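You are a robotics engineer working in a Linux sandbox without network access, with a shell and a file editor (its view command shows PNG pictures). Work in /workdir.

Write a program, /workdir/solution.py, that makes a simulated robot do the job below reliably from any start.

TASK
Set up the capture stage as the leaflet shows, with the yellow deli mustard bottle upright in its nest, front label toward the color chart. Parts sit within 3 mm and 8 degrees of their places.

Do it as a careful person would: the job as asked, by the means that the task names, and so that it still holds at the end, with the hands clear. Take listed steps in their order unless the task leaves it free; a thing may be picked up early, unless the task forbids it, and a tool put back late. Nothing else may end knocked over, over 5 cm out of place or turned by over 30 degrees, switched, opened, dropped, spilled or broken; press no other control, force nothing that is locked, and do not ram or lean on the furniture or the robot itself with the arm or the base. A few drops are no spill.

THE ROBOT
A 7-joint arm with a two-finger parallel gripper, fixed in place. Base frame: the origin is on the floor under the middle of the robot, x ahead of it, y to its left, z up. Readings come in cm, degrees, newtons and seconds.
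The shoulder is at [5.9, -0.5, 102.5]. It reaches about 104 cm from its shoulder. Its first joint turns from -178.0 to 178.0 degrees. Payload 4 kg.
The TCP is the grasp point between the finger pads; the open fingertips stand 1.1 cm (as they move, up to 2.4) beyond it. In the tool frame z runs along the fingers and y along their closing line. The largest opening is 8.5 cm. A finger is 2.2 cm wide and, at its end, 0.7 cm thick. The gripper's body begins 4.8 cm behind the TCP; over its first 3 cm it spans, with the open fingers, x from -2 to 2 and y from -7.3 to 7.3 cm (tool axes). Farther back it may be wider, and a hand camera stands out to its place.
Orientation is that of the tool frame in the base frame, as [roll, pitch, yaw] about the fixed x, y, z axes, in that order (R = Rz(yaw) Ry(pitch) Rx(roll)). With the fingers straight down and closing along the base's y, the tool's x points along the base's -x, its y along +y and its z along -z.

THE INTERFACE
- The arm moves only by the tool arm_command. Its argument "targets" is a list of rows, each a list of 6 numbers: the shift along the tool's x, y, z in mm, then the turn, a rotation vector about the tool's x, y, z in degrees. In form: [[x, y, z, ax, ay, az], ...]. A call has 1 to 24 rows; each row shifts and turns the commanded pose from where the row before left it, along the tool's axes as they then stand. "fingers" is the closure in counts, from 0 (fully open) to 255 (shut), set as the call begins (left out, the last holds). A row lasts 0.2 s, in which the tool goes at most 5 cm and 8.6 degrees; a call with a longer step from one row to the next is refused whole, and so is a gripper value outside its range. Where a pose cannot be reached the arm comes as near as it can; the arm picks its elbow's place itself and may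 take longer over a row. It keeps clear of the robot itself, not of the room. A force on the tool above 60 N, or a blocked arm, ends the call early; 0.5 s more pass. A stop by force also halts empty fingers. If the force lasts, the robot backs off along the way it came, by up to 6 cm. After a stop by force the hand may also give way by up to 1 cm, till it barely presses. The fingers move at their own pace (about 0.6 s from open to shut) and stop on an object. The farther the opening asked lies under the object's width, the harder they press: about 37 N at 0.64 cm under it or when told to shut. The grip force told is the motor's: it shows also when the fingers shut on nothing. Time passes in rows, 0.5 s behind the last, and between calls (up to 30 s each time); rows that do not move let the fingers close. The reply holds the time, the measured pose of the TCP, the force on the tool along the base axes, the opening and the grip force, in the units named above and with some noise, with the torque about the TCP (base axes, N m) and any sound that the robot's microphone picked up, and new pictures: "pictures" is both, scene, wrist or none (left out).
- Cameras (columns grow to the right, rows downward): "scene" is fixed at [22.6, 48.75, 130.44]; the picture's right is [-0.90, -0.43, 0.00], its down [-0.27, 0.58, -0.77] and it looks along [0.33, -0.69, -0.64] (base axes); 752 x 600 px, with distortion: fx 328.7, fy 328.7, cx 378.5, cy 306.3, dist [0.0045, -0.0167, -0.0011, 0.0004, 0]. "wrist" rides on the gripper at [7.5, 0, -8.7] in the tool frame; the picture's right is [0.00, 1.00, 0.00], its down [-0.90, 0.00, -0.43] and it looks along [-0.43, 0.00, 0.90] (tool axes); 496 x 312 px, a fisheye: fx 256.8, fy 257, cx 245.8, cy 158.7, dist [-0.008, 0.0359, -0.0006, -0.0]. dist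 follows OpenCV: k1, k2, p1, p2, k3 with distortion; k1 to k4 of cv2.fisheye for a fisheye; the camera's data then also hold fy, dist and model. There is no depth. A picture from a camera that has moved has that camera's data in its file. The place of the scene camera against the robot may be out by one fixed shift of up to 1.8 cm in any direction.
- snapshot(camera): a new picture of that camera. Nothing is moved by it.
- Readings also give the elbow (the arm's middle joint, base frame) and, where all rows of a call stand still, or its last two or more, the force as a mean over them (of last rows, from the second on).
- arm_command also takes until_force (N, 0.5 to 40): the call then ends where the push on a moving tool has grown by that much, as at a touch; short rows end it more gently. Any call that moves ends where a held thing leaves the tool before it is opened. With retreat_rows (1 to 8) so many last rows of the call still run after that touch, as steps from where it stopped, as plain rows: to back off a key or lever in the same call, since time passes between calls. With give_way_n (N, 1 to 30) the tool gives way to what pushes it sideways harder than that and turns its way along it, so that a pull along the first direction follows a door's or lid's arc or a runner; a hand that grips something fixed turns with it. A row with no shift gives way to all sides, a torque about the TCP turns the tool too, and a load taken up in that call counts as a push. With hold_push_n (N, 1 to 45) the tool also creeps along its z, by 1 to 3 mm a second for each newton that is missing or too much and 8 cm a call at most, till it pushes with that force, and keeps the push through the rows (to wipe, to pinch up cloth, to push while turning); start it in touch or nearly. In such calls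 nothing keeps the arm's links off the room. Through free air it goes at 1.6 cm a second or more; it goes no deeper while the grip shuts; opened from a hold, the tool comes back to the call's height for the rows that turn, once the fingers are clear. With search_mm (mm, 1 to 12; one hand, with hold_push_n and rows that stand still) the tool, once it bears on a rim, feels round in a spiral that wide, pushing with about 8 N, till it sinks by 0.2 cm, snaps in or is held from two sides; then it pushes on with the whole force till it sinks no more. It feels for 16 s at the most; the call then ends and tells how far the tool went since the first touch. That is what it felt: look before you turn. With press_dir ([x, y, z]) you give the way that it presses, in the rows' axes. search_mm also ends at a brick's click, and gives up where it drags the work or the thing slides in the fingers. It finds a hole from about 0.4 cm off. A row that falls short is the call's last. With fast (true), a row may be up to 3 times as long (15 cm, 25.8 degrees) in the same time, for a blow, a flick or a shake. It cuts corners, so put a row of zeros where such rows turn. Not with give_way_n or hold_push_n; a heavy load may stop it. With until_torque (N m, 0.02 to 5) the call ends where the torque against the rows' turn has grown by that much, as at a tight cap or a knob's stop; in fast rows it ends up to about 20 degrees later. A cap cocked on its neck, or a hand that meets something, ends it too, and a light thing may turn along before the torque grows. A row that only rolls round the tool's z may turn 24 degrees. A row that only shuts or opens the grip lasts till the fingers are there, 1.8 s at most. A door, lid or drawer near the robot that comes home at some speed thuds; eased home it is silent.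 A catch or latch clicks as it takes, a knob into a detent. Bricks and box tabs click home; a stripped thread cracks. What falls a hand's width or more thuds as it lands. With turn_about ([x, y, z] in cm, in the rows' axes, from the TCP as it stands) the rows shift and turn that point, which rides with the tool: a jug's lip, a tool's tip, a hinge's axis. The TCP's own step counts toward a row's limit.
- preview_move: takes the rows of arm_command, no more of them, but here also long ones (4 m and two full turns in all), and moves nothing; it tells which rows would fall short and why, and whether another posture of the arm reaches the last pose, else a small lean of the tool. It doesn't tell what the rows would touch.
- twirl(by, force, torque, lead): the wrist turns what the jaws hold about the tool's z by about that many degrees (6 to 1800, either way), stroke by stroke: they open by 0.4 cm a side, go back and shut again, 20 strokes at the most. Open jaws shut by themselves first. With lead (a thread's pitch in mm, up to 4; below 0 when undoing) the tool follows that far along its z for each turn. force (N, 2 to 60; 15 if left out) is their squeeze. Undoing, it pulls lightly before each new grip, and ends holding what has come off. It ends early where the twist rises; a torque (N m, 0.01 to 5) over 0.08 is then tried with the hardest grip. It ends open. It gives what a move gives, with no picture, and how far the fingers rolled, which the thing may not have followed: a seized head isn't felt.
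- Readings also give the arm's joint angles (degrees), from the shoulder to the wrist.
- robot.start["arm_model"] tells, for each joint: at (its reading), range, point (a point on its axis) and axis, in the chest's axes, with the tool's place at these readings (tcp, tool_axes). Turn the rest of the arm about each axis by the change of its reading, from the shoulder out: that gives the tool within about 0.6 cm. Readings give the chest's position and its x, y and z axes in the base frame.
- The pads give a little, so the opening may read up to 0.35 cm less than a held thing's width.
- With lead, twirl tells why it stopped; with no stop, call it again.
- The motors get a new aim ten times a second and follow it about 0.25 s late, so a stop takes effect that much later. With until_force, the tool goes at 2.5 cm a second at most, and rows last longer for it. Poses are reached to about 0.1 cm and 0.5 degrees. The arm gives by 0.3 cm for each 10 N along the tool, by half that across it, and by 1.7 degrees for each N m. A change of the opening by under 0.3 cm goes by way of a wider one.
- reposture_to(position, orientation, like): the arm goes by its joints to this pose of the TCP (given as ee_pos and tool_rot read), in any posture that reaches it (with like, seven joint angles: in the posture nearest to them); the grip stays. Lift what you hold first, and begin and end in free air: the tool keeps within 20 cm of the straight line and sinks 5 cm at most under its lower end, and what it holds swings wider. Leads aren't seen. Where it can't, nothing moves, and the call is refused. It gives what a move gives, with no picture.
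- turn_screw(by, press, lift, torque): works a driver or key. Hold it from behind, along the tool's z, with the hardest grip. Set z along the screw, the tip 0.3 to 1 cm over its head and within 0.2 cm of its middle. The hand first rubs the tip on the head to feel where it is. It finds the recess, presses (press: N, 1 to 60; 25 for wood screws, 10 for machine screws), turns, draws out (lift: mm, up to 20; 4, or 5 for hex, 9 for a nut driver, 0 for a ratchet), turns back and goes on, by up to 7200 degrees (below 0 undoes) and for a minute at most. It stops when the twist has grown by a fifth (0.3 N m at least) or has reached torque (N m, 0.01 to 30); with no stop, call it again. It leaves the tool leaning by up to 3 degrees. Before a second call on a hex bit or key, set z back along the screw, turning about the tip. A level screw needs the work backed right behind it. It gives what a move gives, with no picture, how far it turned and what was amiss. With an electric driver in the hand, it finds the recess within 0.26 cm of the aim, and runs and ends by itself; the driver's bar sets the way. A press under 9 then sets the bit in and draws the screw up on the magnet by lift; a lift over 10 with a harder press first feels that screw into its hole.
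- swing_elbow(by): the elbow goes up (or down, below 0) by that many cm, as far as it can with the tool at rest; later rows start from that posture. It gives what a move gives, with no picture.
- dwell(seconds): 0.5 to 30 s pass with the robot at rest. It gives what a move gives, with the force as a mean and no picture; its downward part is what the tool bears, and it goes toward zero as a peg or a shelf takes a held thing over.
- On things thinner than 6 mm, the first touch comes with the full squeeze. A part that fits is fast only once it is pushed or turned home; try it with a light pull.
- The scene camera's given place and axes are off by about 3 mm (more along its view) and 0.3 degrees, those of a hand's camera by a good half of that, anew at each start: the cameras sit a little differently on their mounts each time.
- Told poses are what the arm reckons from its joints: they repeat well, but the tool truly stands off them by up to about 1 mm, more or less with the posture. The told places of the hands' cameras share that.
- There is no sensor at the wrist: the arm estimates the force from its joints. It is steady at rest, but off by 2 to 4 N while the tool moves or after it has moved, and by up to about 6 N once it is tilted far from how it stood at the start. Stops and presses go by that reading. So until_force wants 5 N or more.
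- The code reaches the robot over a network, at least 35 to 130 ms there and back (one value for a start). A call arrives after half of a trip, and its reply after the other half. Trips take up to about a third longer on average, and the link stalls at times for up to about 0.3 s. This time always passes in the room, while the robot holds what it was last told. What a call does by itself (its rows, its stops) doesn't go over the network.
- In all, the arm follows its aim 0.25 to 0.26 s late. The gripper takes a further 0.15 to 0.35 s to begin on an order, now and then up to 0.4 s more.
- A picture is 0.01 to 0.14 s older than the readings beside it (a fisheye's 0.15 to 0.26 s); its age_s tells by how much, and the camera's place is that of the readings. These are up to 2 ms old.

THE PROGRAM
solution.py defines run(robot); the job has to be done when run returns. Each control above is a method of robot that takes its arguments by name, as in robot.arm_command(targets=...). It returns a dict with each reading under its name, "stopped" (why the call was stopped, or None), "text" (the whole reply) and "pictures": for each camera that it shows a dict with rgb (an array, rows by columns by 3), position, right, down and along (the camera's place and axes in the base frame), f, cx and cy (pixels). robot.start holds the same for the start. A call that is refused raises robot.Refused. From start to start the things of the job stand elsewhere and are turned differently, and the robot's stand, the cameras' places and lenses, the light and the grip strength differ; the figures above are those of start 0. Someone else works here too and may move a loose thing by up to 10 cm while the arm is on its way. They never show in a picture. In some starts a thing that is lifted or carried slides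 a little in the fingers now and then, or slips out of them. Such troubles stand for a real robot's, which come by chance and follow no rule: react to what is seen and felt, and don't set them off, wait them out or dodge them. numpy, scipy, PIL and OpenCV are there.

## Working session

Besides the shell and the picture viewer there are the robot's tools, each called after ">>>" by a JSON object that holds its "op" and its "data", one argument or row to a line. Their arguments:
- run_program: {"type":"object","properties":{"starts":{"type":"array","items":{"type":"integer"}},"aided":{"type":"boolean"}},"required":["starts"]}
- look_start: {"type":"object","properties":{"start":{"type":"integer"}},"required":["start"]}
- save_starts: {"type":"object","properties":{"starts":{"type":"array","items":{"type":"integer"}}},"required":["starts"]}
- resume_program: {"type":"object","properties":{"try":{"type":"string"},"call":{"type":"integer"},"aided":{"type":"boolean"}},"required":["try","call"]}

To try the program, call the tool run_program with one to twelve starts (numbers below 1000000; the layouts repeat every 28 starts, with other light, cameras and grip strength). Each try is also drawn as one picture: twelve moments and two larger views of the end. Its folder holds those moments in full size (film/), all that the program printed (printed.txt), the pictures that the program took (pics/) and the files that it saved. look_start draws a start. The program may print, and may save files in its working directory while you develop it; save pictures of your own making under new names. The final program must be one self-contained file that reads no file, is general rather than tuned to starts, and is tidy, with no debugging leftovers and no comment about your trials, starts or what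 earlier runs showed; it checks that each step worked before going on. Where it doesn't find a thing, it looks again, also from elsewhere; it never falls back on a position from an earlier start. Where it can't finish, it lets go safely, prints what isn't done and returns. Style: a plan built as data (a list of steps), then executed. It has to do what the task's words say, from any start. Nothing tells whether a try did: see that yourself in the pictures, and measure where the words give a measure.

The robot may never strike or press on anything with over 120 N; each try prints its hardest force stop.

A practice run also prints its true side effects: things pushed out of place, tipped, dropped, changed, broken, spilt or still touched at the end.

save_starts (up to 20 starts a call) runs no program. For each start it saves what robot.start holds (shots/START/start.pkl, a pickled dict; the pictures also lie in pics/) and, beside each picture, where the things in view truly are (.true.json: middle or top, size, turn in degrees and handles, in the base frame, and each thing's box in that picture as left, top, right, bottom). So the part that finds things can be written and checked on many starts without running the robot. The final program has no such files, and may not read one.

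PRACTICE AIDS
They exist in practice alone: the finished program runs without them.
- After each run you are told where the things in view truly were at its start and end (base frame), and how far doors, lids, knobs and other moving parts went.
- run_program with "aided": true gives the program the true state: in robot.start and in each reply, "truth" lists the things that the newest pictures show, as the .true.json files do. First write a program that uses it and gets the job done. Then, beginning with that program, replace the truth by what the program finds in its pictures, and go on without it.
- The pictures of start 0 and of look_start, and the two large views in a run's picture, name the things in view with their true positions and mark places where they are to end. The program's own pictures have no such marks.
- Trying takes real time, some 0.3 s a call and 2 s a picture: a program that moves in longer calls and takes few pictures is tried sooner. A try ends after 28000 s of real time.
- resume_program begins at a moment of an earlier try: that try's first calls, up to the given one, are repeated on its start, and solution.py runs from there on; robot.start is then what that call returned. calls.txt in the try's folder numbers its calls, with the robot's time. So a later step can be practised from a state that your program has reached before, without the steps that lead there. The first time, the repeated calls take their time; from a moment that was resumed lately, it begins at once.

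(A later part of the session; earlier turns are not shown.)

```bash
cd /workdir && cat src/c_vision.py
```

```text
# ---------------------------------------------------------------- seeing

# log(red / green) and log(blue / green) against the table top, and how widely they scatter
TINTS = [("table", 0, 0, 0.04), ("plain", 0.11, -0.13, 0.04), ("wood", 0.31, -0.5, 0.06),
         ("yellow", 0.22, -0.9, 0.15), ("yellow", 0.3, -1.45, 0.2), ("orange", 0.55, -0.55, 0.11), ("orange", 0.7, -1.1, 0.18),
         ("red", 0.85, -0.16, 0.17), ("red", 1.4, -0.2, 0.25), ("green", -0.42, -0.48, 0.14), ("green", -0.9, -0.8, 0.25),
         ("blue", -0.22, 0.32, 0.1), ("blue", -0.6, 0.55, 0.2)]
WORK_AREA = (28, 104), (-52, 82)
CELL = 0.5
FREE = np.array([1.5, 1.5, 1.5, 20, 20, 20])       # the play of a pose that nothing is known of, in cm and degrees


def cells_of(area):
    return np.stack(np.meshgrid(*(np.arange(*span, CELL) for span in area), [0], indexing="ij"), -1)[:, :, 0]


CELLS = cells_of(WORK_AREA)


def cell_of(points):
    index = ((points[:, :2] - CELLS[0, 0, :2]) / CELL).round().astype(int)
    return tuple(np.clip(index, 0, np.array(CELLS.shape[:2]) - 1).T)


def sample(image, pixels):
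    pixels = np.asarray(pixels, np.float32)
    flat = pixels.reshape(-1, 2)
    rows = np.pad(flat, ((0, 1024 - len(flat) % 1024), (0, 0))).reshape(-1, 1024, 2)
    values = cv2.remap(image, rows, None, cv2.INTER_LINEAR, borderMode=cv2.BORDER_REPLICATE)
    return values.reshape(-1, *image.shape[2:])[:len(flat)].reshape(*pixels.shape[:-1], *image.shape[2:])


def ramp(values, start, end):
    return np.clip((values - start) / (end - start), 0, 1)


class View:
    """A picture of the wrist camera. `covers` are the (thing, pose) pairs that ride with the camera and hide the room."""

    def __init__(self, picture, mount, covers, table_colour=None):
        self.lens, self.covers = picture, covers
        u, _, v = np.linalg.svd(np.array([picture["right"], picture["down"], picture["along"]]).T)
        self.told = shift(*picture["position"])
        self.told[:3, :3] = u @ v
        self.pose = self.told @ mount
        rgb = cv2.GaussianBlur(picture["rgb"].astype(np.float32), (0, 0), 0.6)
        logs = np.log(rgb + 8)
        self.table_colour = self.find_table_colour(logs) if table_colour is None else table_colour
        red, green, blue = rgb.transpose(2, 0, 1) / np.exp(self.table_colour.mean())
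        self.shades = np.dstack([(red + green + blue) / 3, 1.5 * (red - green), 1.5 * blue - 0.75 * (red + green)])
        self.colours = self.sort_colours(logs - self.table_colour, ramp(rgb[..., 0], 235, 250))

    @property
    def eye(self):
        return self.pose[:3, 3]

    def pixels(self, points):
        x, y, z = np.moveaxis((points - self.eye) @ self.pose[:3, :3], -1, 0)
        off_axis = np.hypot(x, y) + 1e-9
        angle = np.minimum(np.arctan2(off_axis, z), 1.5)
        scale = angle * np.polyval([*self.lens["dist"][3::-1], 1], angle ** 2) / off_axis
        return np.stack([self.lens["f"] * scale * x + self.lens["cx"], self.lens["fy"] * scale * y + self.lens["cy"]], -1)

    def frames(self, pixels):
        return np.all((pixels > 3) & (pixels < np.array(self.lens["rgb"].shape[1::-1]) - 4), axis=-1)

    def sees(self, points, others=(), but=None):
        seen = self.frames(self.pixels(points))
        for thing, pose in [*self.covers, *((thing, thing.pose) for thing in others)]:
            if thing is not but and seen.any():
                grown = 0.15 if thing.name == "hand" else -0.03
                seen[seen] = ~thing.blocks(pose, self.eye, points[seen], 1.0, grown)
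        return seen

    def find_table_colour(self, logs):
        """The table top is the bluest wide surface."""
        points = patch((40, 90), (-30, 60), (TABLE, TABLE), 60)
        colours = sample(logs, self.pixels(points[self.sees(points)]))
        colours = colours[colours[:, 1] > np.percentile(colours[:, 1], 80) - 0.7]
        blueness = colours[:, 2] - colours[:, 0]
        return np.median(colours[abs(blueness - np.percentile(blueness, 80)) < 0.05], axis=0)

    @staticmethod
    def sort_colours(logs, clipped):
        """For each colour, a picture of how much each pixel belongs to it. Where red is clipped, it may be redder."""
        light, redness, blueness = logs.mean(axis=2), logs[..., 0] - logs[..., 1], logs[..., 2] - logs[..., 1]
        colours = collections.defaultdict(float)
        for redness in redness, redness + clipped * 0.3 * ramp(redness, 0.11, 0.21):
            odds = collections.defaultdict(float)
            for name, a, b, width in TINTS:
                odds[name] += np.exp(-np.hypot(redness - a, blueness - b) / width) / width ** 2
            total = sum(odds.values())
            colours.update({name: np.maximum(colours[name], value / total) for name, value in odds.items()})
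        plain, table, lit = colours["plain"], colours["table"], ramp(light, -0.8, -0.5)
        busy = ramp(cv2.GaussianBlur(abs(light - cv2.GaussianBlur(light, (0, 0), 1.5)), (0, 0), 1.2), 0.02, 0.05)
        colours.update(black=(plain + table) * (1 - lit), metal=plain * ramp(light, -1.0, -0.6), shiny=busy,
                       matt=plain * ramp(light, -1.2, -0.7) * (1 - busy), white=plain * ramp(light, -0.7, -0.1),
                       colourful=1 - plain - table, grey=plain + table * (1 - lit),
                       ink=1 - (table + colours["wood"]) * lit, blank=(1 - lit) * (1 - busy),
                       light=(1 - colours["yellow"]) * ramp(light, -0.9, -0.2))
        for name in CUBE_COLOURS:
            own = colours[name]
            colours.update({f"smooth {name}": own * (1 - busy), f"patterned {name}": own * busy, f"not {name}": 1 - own})
        return colours

    def marks(self, thing, pose, reach, others):
        """Seeks the thing's edges and lines within `reach` pixels.

        Gives their points, how many pixels each moves per cm, how far off it was found and how clearly."""
        eye = place(inverse(pose), self.eye)
        points, directions = outline(thing, eye, 3 * np.linalg.norm(eye - thing.middle) / self.lens["f"])
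        kinds = np.zeros(len(points))
        if thing.lines is not None:
            at, along, normals, kind = np.hsplit(thing.lines, [3, 6, 9])
            shown = ((unit(eye - at) * normals).sum(axis=1) > 0.25) & ~thing.blocks(np.eye(4), eye, at + 0.02 * normals)
            points, directions, kinds = np.r_[points, at[shown]], np.r_[directions, along[shown]], np.r_[kinds, kind[shown, 0]]
        points, directions = place(pose, points), directions @ pose[:3, :3].T
        seen = self.sees(points, others, thing)
        points, directions, kinds = points[seen], directions[seen], kinds[seen, None]
        pixels = self.pixels(points)
        moves = np.stack([self.pixels(points + step) - pixels for step in 0.01 * np.eye(3)], axis=-1) / 0.01
        along = unit(np.einsum("nij,nj->ni", moves, directions))
        across = along[:, ::-1] * [1, -1]
        offsets = np.arange(-reach - 2.5, reach + 2.6, 0.5)
        cuts = pixels[:, None] + offsets[:, None] * across[:, None]
        profile = np.mean([sample(self.shades, cuts + side * along[:, None]) for side in (-1.2, 0, 1.2)], axis=0)
        ridge = profile[:, 4:-4, 0] - (profile[:, :-8, 0] + profile[:, 8:, 0]) / 2
        response = np.where(kinds, kinds * ridge, np.linalg.norm(profile[:, 5:-3] - profile[:, 3:-5], axis=2))
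        before, here, after, offsets = response[:, :-2], response[:, 1:-1], response[:, 2:], offsets[5:-5]
        clarity = np.where((here >= before) & (here >= after) & (here > 0.015), here / (abs(here) + 0.06), 0)
        best = np.arange(len(points)), (clarity * np.exp(-(offsets / reach) ** 2)).argmax(axis=1)
        found = offsets + 0.25 * np.clip((before - after) / np.minimum(before - 2 * here + after, -1e-9), -1, 1)
        return points, np.einsum("ni,nij->nj", across, moves), found[best], clarity[best] * np.where(kinds[:, 0] > 0, 4, 1)

    def shows(self, thing, pose, colour, points, normals, others):
        """How much each of the thing's points that is in sight has this colour."""
        eye = place(inverse(pose), self.eye)
        faces_eye = (unit(eye - points) * normals).sum(axis=1) > 0.4
        points = (points + 0.03 * normals)[faces_eye & keeps_colour(colour, normals @ pose[2, :3])]
        points = place(pose, points[~thing.blocks(np.eye(4), eye, points, 0.98)])
        return sample(self.colours[colour], self.pixels(points[self.sees(points, others, thing)]))


def outline(thing, eye, spacing):
    """Points and directions of the thing's edges that show from the eye, in the thing's frame."""
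    found = []
    for solid in thing.solids:
        points, directions, _ = solid.edges(eye, spacing)
        outward = unit(np.cross(directions, points - eye))
        outward *= np.sign(((points - solid.middle) * outward).sum(axis=1, keepdims=True))
        shown = np.ones(len(points), bool)
        for other in thing.solids:
            if other is solid:
                continue
            if solid.smooth and other.smooth:
                shown &= ~other.blocks(eye, points + 0.02 * outward, np.inf)
            else:
                shown &= ~other.blocks(eye, points, 0.999, -0.005)
        found.append(np.hstack([points, directions])[shown])
    return np.hsplit(np.vstack(found), 2)


@functools.lru_cache
def skin(thing):
    """Points and normals on the thing's surface, by colour."""
    found = {}
    for solid in thing.solids:
        if solid.colour:
            found.setdefault(solid.colour, []).append(np.hstack(solid.surface(min(solid.radius / 4, thing.radius / 6))))
    for colour, points, normal in thing.paints:
        found.setdefault(colour, []).append(np.hstack([points, np.tile(normal, (len(points), 1))]))
    return {colour: np.hsplit(np.vstack(parts), 2) for colour, parts in found.items()}


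def keeps_colour(colour, rise):
    """Metal faces mirror the table unless their normals rise."""
    return (rise > 0.5) | (colour != "metal")


def sensitivity(frame, points, gradients):
    """Pixels per cm and per degree as the points are moved along and turned about the frame's axes."""
    return np.hstack([gradients @ frame[:3, :3], np.radians(np.cross(points - frame[:3, 3], gradients) @ frame[:3, :3])])


def solve(rows, offsets, weights, spread, so_far, tolerance):
    """A least squares step that heeds outliers little and keeps the sum of the steps near its `spread`."""
    prior, step = 1 / np.maximum(spread, 1e-4) ** 2, np.zeros(len(spread))
    for _ in range(8):
        heed = weights / (1 + ((offsets - rows @ step) / tolerance) ** 2)
        step = np.linalg.solve(rows.T @ (rows * heed[:, None]) + np.diag(prior), rows.T @ (heed * offsets) - prior * so_far)
    return step


def fit(thing, pose, views, others, spread, frame=None, reaches=(6, 4, 2.5, 1.5)):
    """Moves the pose till the thing's edges lie on those in the pictures; `spread` is its play in the frame's axes."""
    frame = shift(*place(pose, thing.middle)) if frame is None else frame
    first, moved = pose, np.zeros(6)
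    for reach in reaches:
        points, gradients, offsets, weights = map(np.concatenate, zip(*(view.marks(thing, pose, reach, others) for view in views)))
        weights = weights * 30 * len(views) / (weights.sum() + 30 * len(views))    # neighbouring points err alike
        moved += solve(sensitivity(frame @ shift(*moved[:3]), points, gradients), offsets, weights, spread, moved, reach / 3)
        pose = frame @ shift(*moved[:3]) @ turn(*moved[3:]) @ inverse(frame) @ first
    return pose


def calibrate(stage, views, others):
    """Fits the stage's pose and the camera's seat on its mount together; gives that seat."""
    spread = np.array([2, 2, 0.01, 0, 0, 10, 0.2, 0.2, 0.2, 0.2, 0.2, 0.2])
    first, moved = stage.pose, np.zeros(12)
    for reach in (5, 4, 2.5, 1.5, 1.5):
        rows, offsets, weights = [], [], []
        for view in views:
            points, gradients, offset, weight = view.marks(stage, stage.pose, reach, others)
            rows.append(np.hstack([sensitivity(stage.pose, points, gradients), -sensitivity(view.pose, points, gradients)]))
            offsets.append(offset)
            weights.append(weight)
        moved += solve(np.vstack(rows), np.concatenate(offsets), np.concatenate(weights), spread, moved, reach / 4)
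        stage.pose, mount = first @ shift(*moved[:3]) @ turn(*moved[3:6]), shift(*moved[6:9]) @ turn(*moved[9:])
        for view in views:
            view.pose = view.told @ mount
    return mount


def edge_votes(thing, pose, view, others):
    """The points of the thing's edges at this pose and, from 0 to 1, how well the view shows each."""
    points, _, offsets, weights = view.marks(thing, pose, 2.5, others)
    single = np.ones(len(points), bool)
    single[KDTree(view.pixels(points)).query_pairs(1.5, output_type="ndarray")[:, 1]] = False
    return points[single], (np.minimum(2 * weights, 1) * ramp(abs(offsets), 2, 0.7))[single]


def colour_vote(thing, pose, views, others):
    """From 0 to 1, how well the pictures show the worst of the thing's colours at this pose."""
    shown = [np.concatenate([view.shows(thing, pose, colour, *surface, others) for view in views])
             for colour, surface in skin(thing).items() if colour != "ink"]
    return np.sqrt(max(min((values.mean() for values in shown if len(values) > 3), default=0), 0))


def showing_through(thing, pose, views, others):
    """From 0 to 1, how well the pictures show the stage's grid where the thing would hide it."""
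    hidden = [0.0] * 3
    for other, view in itertools.product(others, views):
        if other.deck and other.lines is not None and other.distance(other.pose, place(pose, thing.middle)) < thing.radius:
            points, votes = edge_votes(other, other.pose, view, others)
            hidden += list(votes[thing.blocks(pose, view.eye, points, 1.0, -0.1)])
    return np.mean(hidden)


def likeness(thing, pose, views, others):
    """From 0 to 1, how well the pictures show the thing's edges and colours at this pose."""
    votes = np.concatenate([edge_votes(thing, pose, view, others)[1] for view in views])
    like = votes.sum() / (len(votes) + 3) * colour_vote(thing, pose, views, others)
    if like and "blank" in skin(thing):
        like *= ramp(showing_through(thing, pose, views, others), 0.75, 0.45)
    return like


def facing(thing, pose, views, others, head_start):
    """Of the turns that look alike in outline, the one that fits the thing's prints best, and its lead over the next."""
    def agreement(pose):
        shown = np.concatenate([view.shows(thing, pose, colour, points, normal, others)
                                for view in views for colour, points, normal in thing.prints])
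        return shown.sum() / (len(shown) + 5)
    poses = [pose, *(pose @ about(thing.middle, turn(*flip)) for flip in thing.flips)]
    scores = np.array([agreement(pose) for pose in poses])
    scores[0] += head_start
    best = (scores + 0.03 * np.array([pose[2, 2] for pose in poses])).argmax()      # in doubt, the more upright
    return poses[best], scores[best] - np.delete(scores, best).max()


def is_apart(thing, pose, others, overlap):
    """Whether the thing at this pose reaches into no other by more than the overlap."""
    points = place(pose, np.vstack([thing.middle, *(points for points, _ in skin(thing).values())]))
    depths = [other.distance(other.pose, np.r_[points, points + 0.6 * UP]).min() for other in others]
    return min([points[:, 2].min() - TABLE, *depths]) > -overlap


class Survey:
    """What some views show over the table, or over an area of a table surveyed before, as level layers of cells."""

    def __init__(self, views, table=None, area=WORK_AREA):
        self.views, self.layers = views, {}
        self.cells = cells_of(area)
        self.clear = [self.clear_pixels(view) for view in views]
        self.bare = self.layer("table", TABLE) > 0.6
        if table:
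            self.table_top = table.table_top[cell_of(self.cells.reshape(-1, 3))].reshape(self.bare.shape)
        else:
            wide = np.argwhere(ndimage.binary_opening(self.bare, np.ones((7, 7))))[:, ::-1].astype(np.int32)
            top = cv2.fillConvexPoly(np.zeros(self.bare.shape, np.uint8), cv2.convexHull(wide), 1)
            self.table_top = cv2.erode(top, np.ones((5, 5)))

    @staticmethod
    def clear_pixels(view):
        """A mask of the pixels that the hand does not cover."""
        clear = np.pad(np.ones(np.array(view.shades.shape[:2]) - 2, np.uint8), 1)
        for thing, pose in view.covers:
            for solid in thing.solids:
                pixels = view.pixels(place(pose, solid.corners))
                if view.frames(pixels).any():
                    cv2.fillConvexPoly(clear, cv2.convexHull(pixels.round().astype(np.int32)), 0)
        return cv2.erode(clear, np.ones((7, 7))).astype(np.float32)

    def layer(self, colour, height):
        """How much of the colour the views show at each cell at this height."""
        if height not in self.layers:
            pixels = [view.pixels(self.cells + height * UP).astype(np.float32) for view in self.views]
            self.layers[height] = [(at, sample(clear, at)) for at, clear in zip(pixels, self.clear)]
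        if (colour, height) not in self.layers:
            shown = sum(sample(view.colours[colour], at) * clear for view, (at, clear) in zip(self.views, self.layers[height]))
            self.layers[colour, height] = shown / (sum(clear for _, clear in self.layers[height]) + 0.2)
        return self.layers[colour, height]

    def candidates(self, thing, lie, count, others, yaws=None):
        """The likeliest poses of the thing in this lie: its colours where it is, and not just beside it."""
        probes = []
        for colour, (points, normals) in skin(thing).items():
            normals = normals @ lie[:3, :3].T
            inside = place(lie, points)[(normals[:, 2] > -0.3) & keeps_colour(colour, normals[:, 2])]
            beside = (place(lie, points) + min(0.7 * thing.radius, 1.3) * unit(normals * [1, 1, 0]))[abs(normals[:, 2]) < 0.6]
            beside = beside[thing.distance(lie, beside) > 0.6]
            for group, sign in (inside, 1), (beside, -0.8):
                group = group[::len(group) // 50 + 1]
                probes += [(colour, point, sign / len(group)) for point in group]
        if yaws is None:
            upright = lie[2, 2] > 0.99
            span = 360 if thing.paints or not upright else {0: 1, 1: 180}.get(thing.symmetry) or 360 / thing.symmetry
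            yaws = np.arange(0, span, min(15, 70 / thing.radius))
        level = max(1, round(thing.radius / 6))
        margin = int(thing.radius / CELL * 2) + 6
        keys = [(colour, TABLE + level * round((point[2] - TABLE) / level)) for colour, point, _ in probes]
        padded = {key: np.pad(self.layer(*key), margin, mode="edge") for key in set(keys)}
        rows, columns = self.cells.shape[:2]
        scores = np.zeros((len(yaws), rows, columns), np.float32)
        for score, yaw in zip(scores, yaws):
            steps = (place(turn(z=yaw), [point for _, point, _ in probes])[:, :2] / CELL).round().astype(int) + margin
            for key, (i, j), (_, _, weight) in zip(keys, steps, probes):
                score += np.float32(weight) * padded[key][i:i + rows, j:j + columns]
        best = scores.max(axis=0) / len({colour for colour, _, _ in probes})
        peaks = np.argwhere((best == ndimage.maximum_filter(best, 7)) & (self.table_top > 0) & (best > 0.05))
        peaks = sorted(map(tuple, peaks), key=lambda peak: -best[peak])
        finds = ((best[i, j], shift(*self.cells[i, j]) @ turn(z=yaws[scores[:, i, j].argmax()]) @ lie) for i, j in peaks)
        taken = [other for other in others if not (other.deck and thing.holds)]
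        free = (find for find in finds if all(other.distance(other.pose, place(find[1], thing.middle)) > 0.5 for other in taken))
        return list(itertools.islice(free, count))

    def best(self, thing, others, yaws=None):
        """The likeness and the pose of the best find of the thing: upright, else lying, else leaning on something."""
        finds = [(0.0, 0.0, None)]

        def note(score, pose):
            like = likeness(thing, pose, self.views, others)
            finds.append((like + score, like * (not thing.holds or is_apart(thing, pose, others, 0.45)), pose))
            return like

        def found():
            return max(finds, key=lambda find: find[1] and find[0])

        for lie in [np.eye(4), *thing.lies]:
            for score, rough in self.candidates(thing, shift(z=TABLE) @ lie, 6, others, yaws):
                if score + 0.85 < found()[0]:
                    break
                for twist in (0, -25, 25) if thing.radius < 11 and (thing.symmetry or lie[2, 2] < 0.9) else (0,):
                    pose = about(place(rough, thing.middle), turn(z=twist)) @ rough
                    if not 0.2 < note(score, settle(thing, pose, self.views, others)) < 0.75:
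                        break
            if found()[1] > 0.7:
                break
        if thing.holds and len(self.views) > 1 and found()[1] < 0.75:
            for total, like, rough in sorted(finds[1:], key=lambda find: -find[0])[:3]:
                for tilt in (0, 0), (20, 0), (-20, 0), (0, 20), (0, -20):
                    pose = shift(z=0.5) @ about(place(rough, thing.middle), turn(*tilt)) @ rough
                    note(total - like - 0.06, fit(thing, pose, self.views, others, FREE, reaches=(11, 8, 6, 4, 3, 2, 1.5)))
        return found()[1:]


def ground(point, things):
    """The height of what lies under the point."""
    decks = [thing.deck for thing in things
             if thing.deck and thing.solids[0].distance(place(inverse(thing.pose), point) * [1, 1, 0] + 0.1 * UP) < 0]
    return TABLE + max(decks, default=0)


def unrolled(thing, pose):
    """A round thing that is tipped is taken as rolled so that its y is level."""
    return pose @ turn(z=heading(-pose[2])) if not thing.symmetry and pose[2, 2] < 0.9999 else pose


def settle(thing, pose, views, others):
    """Fits the pose of a thing that rests on something: squarely, if it nearly does, or else as it is seen."""
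    pose = unrolled(thing, pose)
    lie = max([np.eye(4), *thing.lies], key=lambda lie: lie[2, :3] @ pose[2, :3])
    middle, height = place(pose, thing.middle), place(lie, thing.middle)[2]
    if angle_between(lie[2, :3], pose[2, :3]) > 3 or middle[2] - height > ground(middle, others) + 0.5:
        return unrolled(thing, fit(thing, pose, views, others, np.array([1, 1, 0.15, 3, 3, 10])))
    pose = about(middle, swing_to(pose[:3, :3] @ lie[2, :3], UP)) @ pose
    spread = np.array([1, 1, 0, 0, 0, 10 if thing.symmetry or lie[2, 2] < 0.9 else 0])
    for reaches in (16, 11, 8) if thing.radius > 20 else (7, 5), (5, 3, 2, 1.5):
        middle = place(pose, thing.middle)
        pose = shift(z=(TABLE if thing.radius > 11 else ground(middle, others)) + height - middle[2]) @ pose
        pose = fit(thing, pose, views, others, spread, reaches=reaches)
    return pose
```

```bash
cd /workdir && cat src/d_planning.py src/e_arm.py
```

```text
# ---------------------------------------------------------------- planning

SHOULDER = np.array([6.0, 0.0, 102.5])
UPPER_ARM, FOREARM, WRIST_TO_TCP = 42.08, 31.43, 31.0
LONGEST_REACH, SHORTEST_REACH = 72.3, 28.0
LEANS = 0, 5, -5, 10, -10, 18, -18, 25, -25, 32, -32, 40, -40, 47, -47
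PICK_GAP, RELEASE_GAP = 1.6, 0.8     # how much wider than the part the fingers open
APPROACH = 5.0                       # the hand comes straight down to a part from this height
ROW_TURN = 7.5                       # degrees in one row of a move


def hand_pose(position, spin, lean=(0, 0)):
    """The fingers point down, the camera is on the side of `spin`; then the hand leans about its x and y."""
    return shift(*position) @ turn(z=spin) @ DOWN @ turn(*lean)


def spin_and_lean(pose):
    level = swing_to(pose[:3, 2], -UP) @ pose
    return heading(level[:3, 0]), turn_of(inverse(level) @ pose)[:2]


def to_wrist(pose):
    return pose[:3, 3] - WRIST_TO_TCP * pose[:3, 2] - SHOULDER


def wrist_angles(pose):
    """The twist, bend and roll of the wrist with the elbow straight up."""
    reach = np.clip(np.linalg.norm(to_wrist(pose)), 12, UPPER_ARM + FOREARM)
    out = unit(to_wrist(pose))
    side = unit(np.cross(UP, out))
    dip = np.arccos(min(1, (FOREARM ** 2 + reach ** 2 - UPPER_ARM ** 2) / (2 * FOREARM * reach)))
    forearm = out * np.cos(dip) - np.cross(out, side) * np.sin(dip)
    hinge = unit(np.cross(forearm, pose[:3, 2]))
    roll = np.degrees(np.arctan2(hinge @ pose[:3, 0], -hinge @ pose[:3, 1]))
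    return angle_between(hinge, side), angle_between(forearm, pose[:3, 2]), roll


def strain(pose):
    """0 where the arm is at ease in this pose; it grows toward the arm's limits."""
    reach = np.linalg.norm(to_wrist(pose))
    if not SHORTEST_REACH < reach < LONGEST_REACH + 0.01:
        return np.inf
    twist, bend, _ = wrist_angles(pose)
    if twist > 85 or not 9 < bend < 113:
        return np.inf
    return float(2 * ramp(reach, 68, 72) + 2 * ramp(twist, 45, 85) + 2 * ramp(bend, 25, 9))


def rolls(pose, other=None):
    """The (cost, roll) of the wrist's two ways round to the pose, with the turn between that and another roll."""
    roll = wrist_angles(pose)[2]
    return [(float(np.interp(abs(way), (150, 180, 195, 205), (0, 1.5, 3, 50))) + abs(way - (way if other is None else other)) / 100, way)
            for way in (roll, roll - 360 * np.sign(roll))]


def within_reach(pose):
    """The pose, drawn level toward the robot as far as the arm's length asks."""
    wrist = to_wrist(pose)
    excess = np.hypot(*wrist[:2]) - np.sqrt(max(LONGEST_REACH ** 2 - wrist[2] ** 2, 0))
    return shift(*-max(excess, 0) * unit(wrist[:2])) @ pose


def line(start, end, step):
    """Poses after start up to end, the shortest way."""
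    travel, twist = end[:3, 3] - start[:3, 3], turn_of(inverse(start) @ end)
    count = int(max(np.linalg.norm(travel) / step, np.linalg.norm(twist) / ROW_TURN)) + 1
    return [shift(*part * travel) @ start @ turn(*part * twist) for part in np.arange(1, count + 1) / count]


def spread_points(solids, spacing):
    return np.vstack([points for solid in solids
                      for points in (solid.corners[::len(solid.corners) // 30 + 1],
                                     solid.surface(spacing * max(1, solid.radius / 3.5))[0])])


@functools.lru_cache
def hand_points(opening, spacing=0.55):
    return spread_points(make_hand(min(opening, 8.5)).solids, spacing)


def swell(heights, radius):
    """The highest value within the radius round each cell."""
    size = 2 * round(radius / CELL) + 1
    return cv2.dilate(heights, cv2.getStructuringElement(cv2.MORPH_ELLIPSE, (size, size)))


def safest_track(start, end, risk):
    """The level waypoints from start to end along which the cells' risks add up least."""
    spots = np.vstack([start, end, CELLS[::4, ::4, :2].reshape(-1, 2)])
    risks = risk[cell_of(spots)]
    a, b = KDTree(spots).query_pairs(4.6, output_type="ndarray").T
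    costs = np.linalg.norm(spots[a] - spots[b], axis=1) * (risks[a] + risks[b]) + 0.01
    _, onward = dijkstra(coo_matrix((costs, (a, b)), (len(spots),) * 2), False, 1, return_predecessors=True)
    track = [0]
    while track[-1] != 1:
        track.append(onward[track[-1]] if onward[track[-1]] >= 0 else 1)
    return spots[track]


class Room:
    """The things as columns down to the table, so that from a clear pose the way straight up is clear too."""

    FLOOR_SHARE = 8                  # a gap over a floor counts so many times, since its height is well known

    def __init__(self, things):
        self.columns, self.costs = [], {}
        for thing in things:
            for solid in thing.solids:
                corners = place(thing.pose, solid.corners)
                normals = solid.planes[:, :3] @ thing.pose[:3, :3].T
                roofs = np.c_[normals, solid.planes[:, 3] - normals @ thing.pose[:3, 3]][normals[:, 2] > 0.01]
                roofs *= self.FLOOR_SHARE if thing.deck and solid is thing.solids[0] else 1
                walls = np.insert(ConvexHull(corners[:, :2]).equations, 2, 0, axis=1)
                self.columns.append((corners.min(axis=0) * [1, 1, 0], corners.max(axis=0), np.vstack([roofs, walls])))

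    def heights(self):
        """How high the things reach over each cell."""
        heights = np.full(CELLS.shape[:2], TABLE, np.float32)
        for start, end, planes in self.columns:
            (top, bottom), (left, right) = cell_of(np.array([start - CELL, end + CELL]))
            cells = np.s_[top:bottom + 1, left:right + 1]
            levels, roof = CELLS[cells] @ planes[:, :3].T + planes[:, 3], planes[:, 2] > 0
            tops = np.minimum((-levels[..., roof] / planes[roof, 2]).min(axis=-1), end[2])
            heights[cells] = np.maximum(heights[cells], tops * (levels[..., ~roof].max(axis=-1) < 0.75 * CELL))
        return heights

    def clearance(self, points, enough=3.0):
        low, high = points.min(axis=0) - enough, points.max(axis=0) + enough
        least = min(enough, self.FLOOR_SHARE * (points[:, 2].min() - TABLE))
        for start, end, planes in self.columns:
            if least < 0:
                break
            if np.all(start < high) and np.all(end > low):
                near = points[np.all((points > start - least) & (points < end + least), axis=1)]
                least = (near @ planes[:, :3].T + planes[:, 3]).max(axis=1).min(initial=least)
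        return least

    def cost(self, pose, opening, rise):
        """How awkward it is for the hand to come down by `rise` to this pose."""
        if pose[2, 2] > -0.6 or abs(pose[2, 1]) > 0.4:
            return np.inf
        key = (pose.round(2) + 0.0).tobytes(), round(opening, 1), rise
        if key not in self.costs:
            cost = (angle_between(pose[:3, 2], -UP) / 31) ** 2 + max(strain(pose), strain(shift(z=rise) @ pose))
            clearance = self.clearance(place(pose, hand_points(key[1])), 1.5) if cost < np.inf else 0
            self.costs[key] = cost + 1.5 / clearance ** 2 - 0.66 if clearance > 0.25 else np.inf
        return self.costs[key]

    def risks(self, size, headroom, table_top):
        """For each cell, how bad it is to carry a part there: over things, high up, near an edge or hardly in reach."""
        below, beside = swell(self.heights, size + 2.5) - TABLE, swell(self.heights, 9.5) - TABLE - headroom
        edge = ndimage.distance_transform_edt(table_top) * CELL
        reach = np.linalg.norm((CELLS - SHOULDER)[..., :2], axis=-1)
        return 1 + 2 * (below > 0.2) + np.maximum(below, beside) / 1.5 + 4 * ramp(edge, 10, 2) + 20 * ramp(abs(reach - 53), 20, 30)

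    def flight(self, start, end, swing, points, track, centre, margin, lowest, step, level):
        """Poses from above start to above end, as low as keeps the hand's `points` a margin off everything.

        The point `centre` of the hand follows the track, and the hand spins by `swing` where that is easiest.
        It points straight down meanwhile if that eases the arm, or if `level` asks for it."""
        (spin, lean), (_, end_lean) = spin_and_lean(start), spin_and_lean(end)
        lengths = np.r_[0, np.cumsum(np.linalg.norm(np.diff(track, axis=0), axis=1) + 1e-6)]
        roof = swell(self.heights, margin + 0.5) + margin
        first, last = (spin, *lean), (spin + swing, *end_lean)
        windows = [(0, 1), (0, 0.05), (0, 0.3), (0.2, 0.5), (0.5, 0.8), (0.7, 1)][:6 if np.linalg.norm(np.subtract(last, first)) > 25 else 1]
        schedules = [((0, 0.2, 0.8, 1), (first, (spin, 0, 0), (spin + swing, 0, 0), last))]
        schedules += [(window, (first, last)) for window in windows if not level]

        def along(parts, knots, values):
            return np.transpose([np.interp(parts, knots, column) for column in np.transpose(values)])

        def lifted(pose):
            above = place(pose, points)
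            return shift(z=max((roof[cell_of(above)] - above[:, 2]).max(), 0)) @ pose

        def effort(pose):
            overhang = np.linalg.norm(pose[:2, :3] @ centre)
            return 1 + (pose[2, 3] - lowest) / 6 + (overhang / 4) ** 2 + min(strain(pose), 80)

        options = []
        for schedule in schedules:
            parts = np.linspace(0, 1, 200)
            turning = np.linalg.norm(np.gradient(along(parts, *schedule), axis=0), axis=1)
            rows = np.cumsum(np.maximum(lengths[-1] / 200 / step, turning / ROW_TURN) + 1e-6)
            parts, poses = np.interp(np.linspace(rows[0], rows[-1], int(rows[-1]) + 2), rows, parts), []
            for at, angles in zip(along(parts * lengths[-1], lengths, track), along(parts, *schedule)):
                pose = hand_pose((0, 0, lowest), angles[0], angles[1:])
                poses.append(lifted(within_reach(lifted(shift(*at - place(pose, centre)[:2]) @ pose))))
            needed = ndimage.maximum_filter1d([pose[2, 3] for pose in poses], 3)
            needed[[0, -1]] = np.maximum(needed[[0, -1]], [start[2, 3], end[2, 3]])
            apart = abs(np.subtract.outer(*[np.arange(len(poses))] * 2))
            heights = (needed - 0.75 * step * apart).max(axis=1)
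            poses = [within_reach(shift(z=height - pose[2, 3]) @ pose) for pose, height in zip(poses, heights)]
            options.append((sum(effort(pose) for pose in poses), poses))
        return min(options, key=lambda option: option[0])[1]


@dataclass
class Move:
    """A grip on a part, as the hand's pose in the part's frame, the wrist's roll for it, and where the part is to go."""
    cost: float
    grip: np.ndarray
    width: float
    roll: float
    goal: np.ndarray


def blindness(part, hold, lens):
    """The cost of a grip in which the part is near the picture's border, or in which a ball hides its own foot."""
    off_centre = angle_between(place(inverse(lens), part.middle), UP)
    off_axis = angle_between(lens[:3, 3] - hold.height * UP, UP)
    return float(4 * ramp(off_centre, 25, 40) + 2 * ramp(off_axis, 28, 18) * (not part.symmetry))


@functools.lru_cache
def grips(part, up):
    """The (cost, grip, width) of each way to take the part while `up`, in its frame, points up; the handiest first."""
    found, up = [], np.array(up)
    for hold in part.holds:
        tips = patch((-1.1, 1.1), (-hold.width / 2 - 0.7, hold.width / 2 + 0.7), (hold.bite, hold.bite), 2)
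        for angle, side, lean in itertools.product(hold.headings, hold.sides, LEANS):
            pads = turn(z=angle) @ shift(side, 0, hold.height) @ DOWN
            across, slant, along = -up @ pads[:3, :3]
            if abs(slant) > 0.4:
                continue
            pads = pads @ turn(y=np.degrees(np.arctan2(across, along)) + lean)
            for axis, floor in ((UP, hold.floor), (up, (part.corners @ up).min() + 0.1)):
                pads = shift(*axis * max(floor - (place(pads, tips) @ axis).min(), 0)) @ pads
            grip = pads @ shift(z=hold.bite - 1.1 - finger_drop(hold.width))
            hand = hand_points(round(hold.width + PICK_GAP, 1), 1.0)
            if up[2] > 0.99 or part.distance(np.eye(4), place(grip, hand)).min() > 0.1:
                cost = hold.cost + 1.5 * abs(side) + (5 * slant) ** 2 + blindness(part, hold, grip @ LENS)
                found.append((cost, abs(lean), grip, hold.width))
    return [(cost, grip, width) for cost, _, grip, width in sorted(found, key=lambda find: find[0] + (find[1] / 22) ** 2)]


def best_move(part, start, goals, room, rise, limit=np.inf):
    """The least awkward move of the part from start to one of the goals, where it must come down by `rise`."""
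    best = None
    for cost, grip, width in grips(part, tuple(start[2, :3].round(2))):
        cost += room.cost(start @ grip, width + PICK_GAP, APPROACH) if cost < limit else 0
        for goal in goals if cost < limit else []:
            total = cost + room.cost(goal @ grip, width + RELEASE_GAP, rise)
            if total < limit:
                winding, roll = min((first + min(rolls(goal @ grip, roll))[0], roll) for first, roll in rolls(start @ grip))
                if total + winding < limit:
                    best, limit = Move(total + winding, grip, width, roll, goal), total + winding
    return best


# ---------------------------------------------------------------- the arm

class Trouble(Exception):
    """Something did not go as planned."""


class FellShort(Trouble):
    """The arm did not get to a pose."""


class Arm:
    """Every move starts from the measured pose, so that what the joints lag behind does not add up."""

    def __init__(self, robot):
        self.robot, self.reading = robot, robot.start
        self.width = None                          # of what the fingers hold

    @property
    def pose(self):
        pose = shift(*self.reading["ee_pos"])
        pose[:3, :3] = Rotation.from_euler("xyz", self.reading["tool_rot"], degrees=True).as_matrix()
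        return pose

    @property
    def opening(self):
        return self.reading["opening"]

    @property
    def roll(self):
        """The wrist's roll as it would be with the elbow straight up, counted on past half a turn."""
        joint = self.reading["joint angles"][6]
        return joint + wrap(wrist_angles(self.pose)[2] - joint)

    def command(self, rows, **options):
        self.reading = self.robot.arm_command(targets=[[float(value) for value in row] for row in rows], **options)
        if self.width and self.opening < self.width - 0.7:
            self.width = None
            raise Trouble("it slipped out of the grip")

    def follow(self, poses, **options):
        """Moves through the poses. False if a touch ended the move."""
        steps = [inverse(a) @ b for a, b in zip([self.pose, *poses], poses)]
        rows = [[*step[:3, 3] * 10, *turn_of(step)] for step in steps]
        for first in range(0, len(rows), 24):
            self.command(rows[first:first + 24], **options)
            if self.reading["stopped"]:
                return False
            left = inverse(self.pose) @ poses[:first + 24][-1]
            if np.linalg.norm(left[:3, 3]) > 2 or np.linalg.norm(turn_of(left)) > 6:
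                raise FellShort("the arm fell short of its pose")
        return True

    def sweep(self, poses):
        """A move through free air, slowing down at its end."""
        poses = [pose for a, b in zip([self.pose, *poses], poses) for pose in line(a, b, 4.5)]
        if not self.follow([*poses, poses[-1]]):
            raise Trouble(f"the arm was stopped ({self.reading['stopped']})")

    def go(self, pose, step=3.0):
        self.sweep([within_reach(pose) for pose in line(self.pose, pose, step)])

    def feel(self, pose, step, force=9):
        """A slow, straight move that ends at a touch. True if there was none."""
        return self.follow(line(self.pose, pose, step), until_force=force)

    def open(self, opening):
        self.width = None
        self.command([[0] * 6], fingers=int(np.clip(30 * (8.5 - opening), 0, 255)))

    def close(self):
        self.command([[0] * 6], fingers=255)
        self.command([[0] * 6])

    def picture(self):
        self.command([[0] * 6], pictures="wrist")
        return self.reading["pictures"]["wrist"]

    def swing(self, pose, roll):
        """How far the hand must spin on its way to the pose, for the wrist to end at this roll."""
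        swing = wrap(spin_and_lean(pose)[0] - spin_and_lean(self.pose)[0])
        plain_roll = self.roll + swing - wrap(heading(to_wrist(pose)) - heading(to_wrist(self.pose)))
        return swing + 360 * round((roll - plain_roll) / 360)

    def is_awkward(self):
        _, shoulder, swivel, _, twist, bend, _ = self.reading["joint angles"]
        return shoulder < -25 or abs(swivel) > 45 or abs(twist) > 110 or bend < 0

    def straighten(self, pose):
        """Takes the pose, high above the table, with the elbow straight up."""
        _, bend, roll = wrist_angles(pose)
        self.reading = self.robot.reposture_to(
            position=pose[:3, 3].tolist(),
            orientation=Rotation.from_matrix(pose[:3, :3]).as_euler("xyz", degrees=True).tolist(),
            like=[float(heading(to_wrist(pose))), 5.0, 0.0, 100.0, 0.0, float(bend), float(roll)])
```

```bash
cd /workdir && sed -n 1,300p src/f_job.py
```

```text
# ---------------------------------------------------------------- the job

@dataclass
class Step:
    """A part, the place of its origin on the stage, and how far it slides down into that place."""
    part: str
    place: tuple
    depth: float


# The stage's x runs to the right and its y to the back, as seen from the arrow at its front.
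PLAN = [Step("riser", (0, -0.5, PLATE), 1.2),
        Step("nest", (0, -0.5, PLATE + 3), 1.15),
        Step("matt ball", (-7.8, 8, PLATE), 1.7),
        Step("mirror ball", (7.8, 8, PLATE), 1.7),
        Step("orange cube", (-7.8, 2, PLATE), 1.1),
        Step("blue cube", (7.8, 2, PLATE), 1.1),
        Step("green cube", (7.8, -7.8, PLATE), 1.1),
        Step("red cube", (-7.8, -7.8, PLATE), 1.1),
        Step("bottle", (0, -0.5, PLATE + 4.6), 1.5),
        Step("chart", (0, -7.8, PLATE), 1.0)]

UNCALIBRATED = np.eye(4)
HIGH = 107.0
HOME = hand_pose((46, 14, HIGH), 10, (0, 28))
# (ahead, left, lean) of the hand, from the stage's middle, for a first and for a second look over the table
ROUNDS = [[(-16, 32, 25), (-6, 20, 42), (-6, -20, 42), (-16, -32, 25), (-16, 0, 25)],
          [(-14, -18, 15), (-2, -34, 35), (-2, 0, 35), (-2, 36, 35), (-14, 46, 20), (-14, 18, 15)]]
FOUND = 0.5                                        # the likeness at which a thing counts as seen
SURE = 0.3                                         # the lead at which its prints count as read
DETOUR = 10                                        # the cost of one more move
TRIES = 12                                         # moves that one step may take
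# how a part may have gone between the pads: across the fingers, along them, and the angle by which it swung
SLIDES = [*((0, 0.3, swing) for swing in (0, -8, 8, -16, 16, -26, 26, -40, 40)),
          *((across, down, 0) for across in (-2, -1, 0, 1, 2) for down in (0.7, 1.5))]
NUDGES = [(0, 0), (0, 0), *((radius * np.cos(angle), radius * np.sin(angle))
                            for radius, first in ((0.18, 0), (0.33, 0.5)) for angle in first + np.arange(6) * np.pi / 3)]


def nearest_twin(thing, pose, other):
    return min(twins(thing, pose), key=lambda twin: np.linalg.norm(turn_of(inverse(other) @ twin)))


def gap(thing, a, b):
    """How far apart two poses of the thing are, in cm and in degrees."""
    apart = np.linalg.norm(place(a, thing.middle) - place(b, thing.middle))
    if not thing.symmetry:
        return apart, angle_between(a[:3, 2], b[:3, 2])
    return apart, np.linalg.norm(turn_of(inverse(a) @ nearest_twin(thing, b, a)))


def poses_at(spot, lies=(np.eye(4),)):
    return [shift(*spot) @ turn(z=angle) @ lie for lie in lies for angle in range(0, 360, 30)]


class Job:
    def __init__(self, robot):
        self.arm = Arm(robot)
        things = [make_stage(), make_leaflet(), make_board(), make_rest(), make_bottle(), make_chart(),
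                  *map(make_cube, CUBE_COLOURS), make_nest(), make_riser(),
                  make_ball("matt ball", "matt"), make_ball("mirror ball", "shiny")]
        self.things = {thing.name: thing for thing in things}
        self.stage = self.things["stage"]
        self.mount, self.table_colour, self.table = UNCALIBRATED, None, None
        self.held = self.grip = None               # the part in the hand, and the hand's pose in its frame
        self.seated, self.checked = set(), False
        self.rounds = itertools.cycle(ROUNDS)
        self.troubles = Trouble, robot.Refused

    def others(self, *but):
        return [thing for thing in self.things.values() if thing.pose is not None and thing not in (*but, self.held)]

    def loose_parts(self, *but):
        return [thing for thing in self.others(*but, *self.seated) if thing.holds]

    # -------- getting about

    def way_to(self, pose, roll, level):
        """A part is carried low, slowly and round things; the empty hand goes straight and higher."""
        room, start = Room(self.others()), self.arm.pose
        points, swing = hand_points(round(self.arm.opening, 1), 1.0), self.arm.swing(pose, roll)
        if not self.held:
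            track = np.array([start[:2, 3], pose[:2, 3]])
            lowest = max(min(start[2, 3], pose[2, 3]), TABLE + 14 * (np.linalg.norm(track[1] - track[0]) > 12))
            return room.flight(start, pose, swing, points, track, np.zeros(3), 3.0, lowest, 3.3, level)
        load, centre = (place(inverse(self.grip), own) for own in (spread_points(self.held.solids, 0.8), self.held.middle))
        hanging = (load - centre) @ start[:3, :3].T
        headroom = 2 - hanging[:, 2].min() - centre @ start[2, :3]
        risks = room.risks(np.linalg.norm(hanging[:, :2], axis=1).max(), headroom, self.table.table_top)
        track = safest_track(place(start, centre)[:2], place(pose, centre)[:2], risks)
        return room.flight(start, pose, swing, np.vstack([points, load]), track, centre, 1.5, TABLE, 2.0, level)

    def travel(self, pose, roll=None):
        """Goes up, across and down to the pose, clear of everything."""
        roll = min(rolls(pose, self.arm.roll))[1] if roll is None else roll
        for tries_left in (2, 1, 0):
            try:
                first, *across = self.way_to(pose, roll, tries_left < 2)
                if first[2, 3] > self.arm.pose[2, 3] + 0.7:
                    self.arm.go(first, 2.0)
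                self.arm.sweep(across)
                return self.arm.go(pose, 2.0) if across[-1][2, 3] > pose[2, 3] + 0.1 else None
            except FellShort:
                if not tries_left:
                    raise

    def rise(self):
        """Lifts the empty hand high above everything and brings the arm into an easy posture."""
        x, y, z = self.arm.pose[:3, 3]
        self.travel(within_reach(hand_pose((x, y, max(z, HIGH)), spin_and_lean(self.arm.pose)[0])), self.arm.roll)
        if self.arm.is_awkward() or abs(self.arm.roll) > 175:
            self.arm.straighten(HOME)

    # -------- looking

    def look(self):
        picture = self.arm.picture()
        covers = [(make_hand(round(self.arm.opening, 1), False), self.arm.pose)]
        if self.held:
            covers.append((self.held, self.arm.pose @ inverse(self.grip)))
        return View(picture, self.mount, covers, self.table_colour)

    def look_from(self, pose):
        """A look with the empty hand open, from a pose where it has room for that."""
        self.travel(pose)
        if self.arm.opening < 8:
            self.arm.open(8.5)
        return self.look()

    def look_at(self, point, along=np.zeros(3), unlike=(), distance=26):
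        """A look at the point from a free place: along the given direction, and unlike the earlier views."""
        room, options = Room(self.others()), []
        for spin, lean in itertools.product(range(0, 360, 20), (-25, -15, 0, 12, 25, 40)):
            hand = hand_pose((0, 0, 0), spin, (0, lean))
            ray = (hand @ LENS @ turn(x=8))[:3, 2]
            eye = point - distance * ray
            pose = shift(*eye - (hand @ LENS)[:3, 3]) @ hand
            cost = strain(pose) + min(rolls(pose, self.arm.roll))[0] / 2 + abs(lean) / 60 - 6 * ray @ along
            cost += sum(5 * ramp(angle_between(ray, point - view.eye), 55, 0) for view in unlike)
            cost += 5 * any(thing.blocks(thing.pose, eye, (point - 5 * ray)[None], 1.0, 1.0)[0] for thing in self.others())
            options.append((cost, pose))
        for cost, pose in sorted(options, key=lambda option: option[0]):
            if cost < np.inf and room.clearance(place(pose, hand_points(8.5))) > 2.5:
                return self.look_from(pose)
        raise Trouble("there is no free place to look from")

    def look_round(self):
        """Pictures of the whole table from high up; each round is taken from other places than the last."""
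        self.rise()
        x, y, _ = HOME[:3, 3] + [14, 0, 0] if self.stage.pose is None else self.stage.pose[:3, 3]
        places = [((x + ahead, y + left, HIGH), lean) for ahead, left, lean in next(self.rounds)]
        return [self.look_from(within_reach(hand_pose(at, heading(at) / 2, (0, lean)))) for at, lean in places]

    def note(self, thing, pose, views):
        """Notes where the thing is and, by its prints, which way it faces."""
        thing.pose = pose
        if thing.prints:
            thing.pose, thing.lead = facing(thing, pose, views, self.others(thing), min(thing.lead, SURE))

    def search(self, thing, survey):
        """Seeks the thing all over the survey and notes where it is, if it is there."""
        others, rest, like = self.others(thing), self.things["parts rest"].pose, 0
        if thing.name == "chart" and rest is not None:
            slots = [rest @ shift(end, 0, 0.9) @ turn(z=angle) for end in (-6, 6) for angle in (0, 180)]
            poses = [settle(thing, slot, survey.views, others) for slot in slots]
            like, pose = max(((likeness(thing, pose, survey.views, others), pose) for pose in poses), key=lambda find: find[0])
        if like < 0.35:
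            like, pose = survey.best(thing, others, np.arange(-130, -49, 4) if thing.name == "leaflet" else None)
            if like < (0.35 if thing.deck else FOUND):
                return
        thing.lead = 0.0
        self.note(thing, pose, survey.views)

    def take_stock(self):
        """Finds all the things, and calibrates the camera on the stage's grid."""
        self.rise()
        self.arm.straighten(HOME)
        views = [self.look()]
        self.search(self.stage, Survey(views))
        for _ in ROUNDS:
            views += self.look_round()
            self.table = Survey(views)
            for thing in self.things.values():
                if thing.pose is None or thing is self.stage:
                    self.search(thing, self.table)
            if all(thing.pose is not None for thing in self.things.values()):
                break
        if self.stage.pose is None:
            raise Trouble("the stage is not to be seen")
        self.table_colour = np.median([view.table_colour for view in views], axis=0)
        middle = self.stage.pose[:2, 3]
        for spin, height in (95, 23), (-95, 23):
            views.append(self.look_from(hand_pose((*middle - 4 * unit(middle), TABLE + height), heading(middle) + spin, (0, 5))))
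        self.mount = calibrate(self.stage, views, self.others(self.stage))
        self.note(self.stage, self.stage.pose, views)
        for thing in self.others(self.stage):
            thing.pose = settle(thing, thing.pose, views, self.others(thing))

    def confirm(self, part, views):
        """Measures the part anew, where it was or nearby. False if the views do not show it."""
        others = self.others(part)
        pose = settle(part, part.pose, views, others)
        like = likeness(part, pose, views, others)
        if like < FOUND + 0.15:
            x, y, _ = place(part.pose, part.middle)
            other_like, other_pose = Survey(views, self.table, ((x - 16, x + 16), (y - 16, y + 16))).best(part, others)
            if other_like > max(like + 0.1, FOUND):
                like, pose, part.lead = other_like, other_pose, 0.0
        if like > FOUND:
            self.note(part, pose, views)
        return like > FOUND

    def inspect(self, part):
        """Looks from three sides at where the part is thought to be, and at its neighbours. True if it is there."""
        views = []
        for _ in range(3):
            views.append(self.look_at(place(part.pose, part.middle), unlike=views, distance=28))
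        if not self.confirm(part, views):
            return False
        for other in self.loose_parts(part):
            if sum(view.sees(place(other.pose, other.corners), self.others(other)).all() for view in views) > 1:
                self.confirm(other, views)
        return True

    def find(self, part):
        """Looks for a part that is not where it was thought to be: first round that place, then all over the table."""
        rounds_left = len(ROUNDS)
        while part.pose is None or not self.inspect(part):
            part.pose = None
            if not rounds_left:
                raise Trouble("it is not to be seen")
            self.search(part, Survey(self.look_round(), self.table))
            rounds_left -= 1

    def read_prints(self, part):
        """Looks at the part from more sides till it is clear which way it faces. A tipped part may be stood up first."""
        views = []
        while part.prints and part.lead < SURE - 0.05 and len(views) < 3:
            views.append(self.look_at(place(part.pose, part.middle), -part.pose[:3, :3] @ part.prints[0][2], views))
            if not self.confirm(part, views):
                return self.find(part)

    def measure_grip(self, view):
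        """Measures how the part sits in the fingers: as before, sunk a little, or slid and swung between the pads."""
        part, hand = self.held, self.arm.pose
        before, pads, finds = hand @ inverse(self.grip), hand @ shift(z=1), []

        def attempt(pose, play, reaches, doubt):
            pose = fit(part, pose, [view], [], np.array(play), pads, reaches)
            doubt += np.linalg.norm((inverse(pads) @ pose @ inverse(before) @ pads)[:3, 3]) / 25 + gap(part, pose, before)[1] / 400
            finds.append((edge_votes(part, pose, view, [])[1], colour_vote(part, pose, [view], []), doubt, pose))

        def likeliest():
            enough = 0.8 * max(find[1] for find in finds) + 1e-6
            return max(finds, key=lambda find: (find[0] * min(find[1] / enough, 1) - find[2]).sum())

        attempt(before, (0.3, 0.1, 0.01, 0.3, 1, 2), (5, 3, 2, 1.5), 0.45)
        attempt(shift(z=-0.3) @ before, (0.3, 0.1, 0.2, 0.5, 4, 2), (6, 4, 2.5, 1.5), 0.48)
        votes, colour, _, pose = likeliest()
        if votes.sum() < 0.8 * (len(votes) + 3) or colour < 0.6:
            for across, down, swing in SLIDES:
                pose = pads @ shift(across, 0, down) @ turn(y=swing) @ inverse(pads) @ before
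                attempt(pose, (1, 0.1, 1, 0.5, 6, 2), (10, 7, 4, 2.5, 1.5), 0.52)
            votes, _, _, pose = likeliest()
        if votes.sum() <= 0.45 * len(votes):
            raise Trouble("it does not sit in the fingers as it should")
        self.grip, view.covers[-1] = inverse(pose) @ hand, (part, pose)

    def measure_stage(self, views):
        """Measures the stage anew; the parts on it go with it."""
        others, before = self.others(self.stage), self.stage.pose
        pose = fit(self.stage, before, views, others, np.array([0.2, 0.2, 0.02, 0, 0, 1]), reaches=(6, 4, 2.5, 1.5))
        for part in self.seated:
            part.pose = pose @ inverse(before) @ part.pose
        self.stage.pose = pose

    def sits(self, step, views):
        """Whether the views show the step's part in its place, and facing the right way."""
        part, goal = self.things[step.part], self.goal(step)
        others = self.others(part)
        pose = fit(part, goal, views, others, np.array([0.5, 0.5, 0.01, 0, 0, 5 if part.symmetry else 0]), reaches=(5, 3, 2, 1.5))
        apart, turned = gap(part, facing(part, pose, views, others, SURE)[0] if part.prints else pose, goal)
        return apart < 0.3 and turned < 7 and likeness(part, pose, views, others) > 0.35

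    def check(self, step, views):
        """Makes sure, with more looks if need be, that the step's part sits in its place; if not, finds it."""
        part, closer = self.things[step.part], []
        while not self.sits(step, closer or views):
            if len(closer) == 3:
                self.seated.discard(part)
                return self.find(part)
            closer.append(self.look_at(place(self.goal(step), part.middle), unlike=closer))
            self.measure_stage(closer)
        part.pose = self.goal(step)
        self.seated.add(part)

    def check_all(self, plan):
        """A last look at the stage from three sides. What lies under a part that sits right sits right too."""
```

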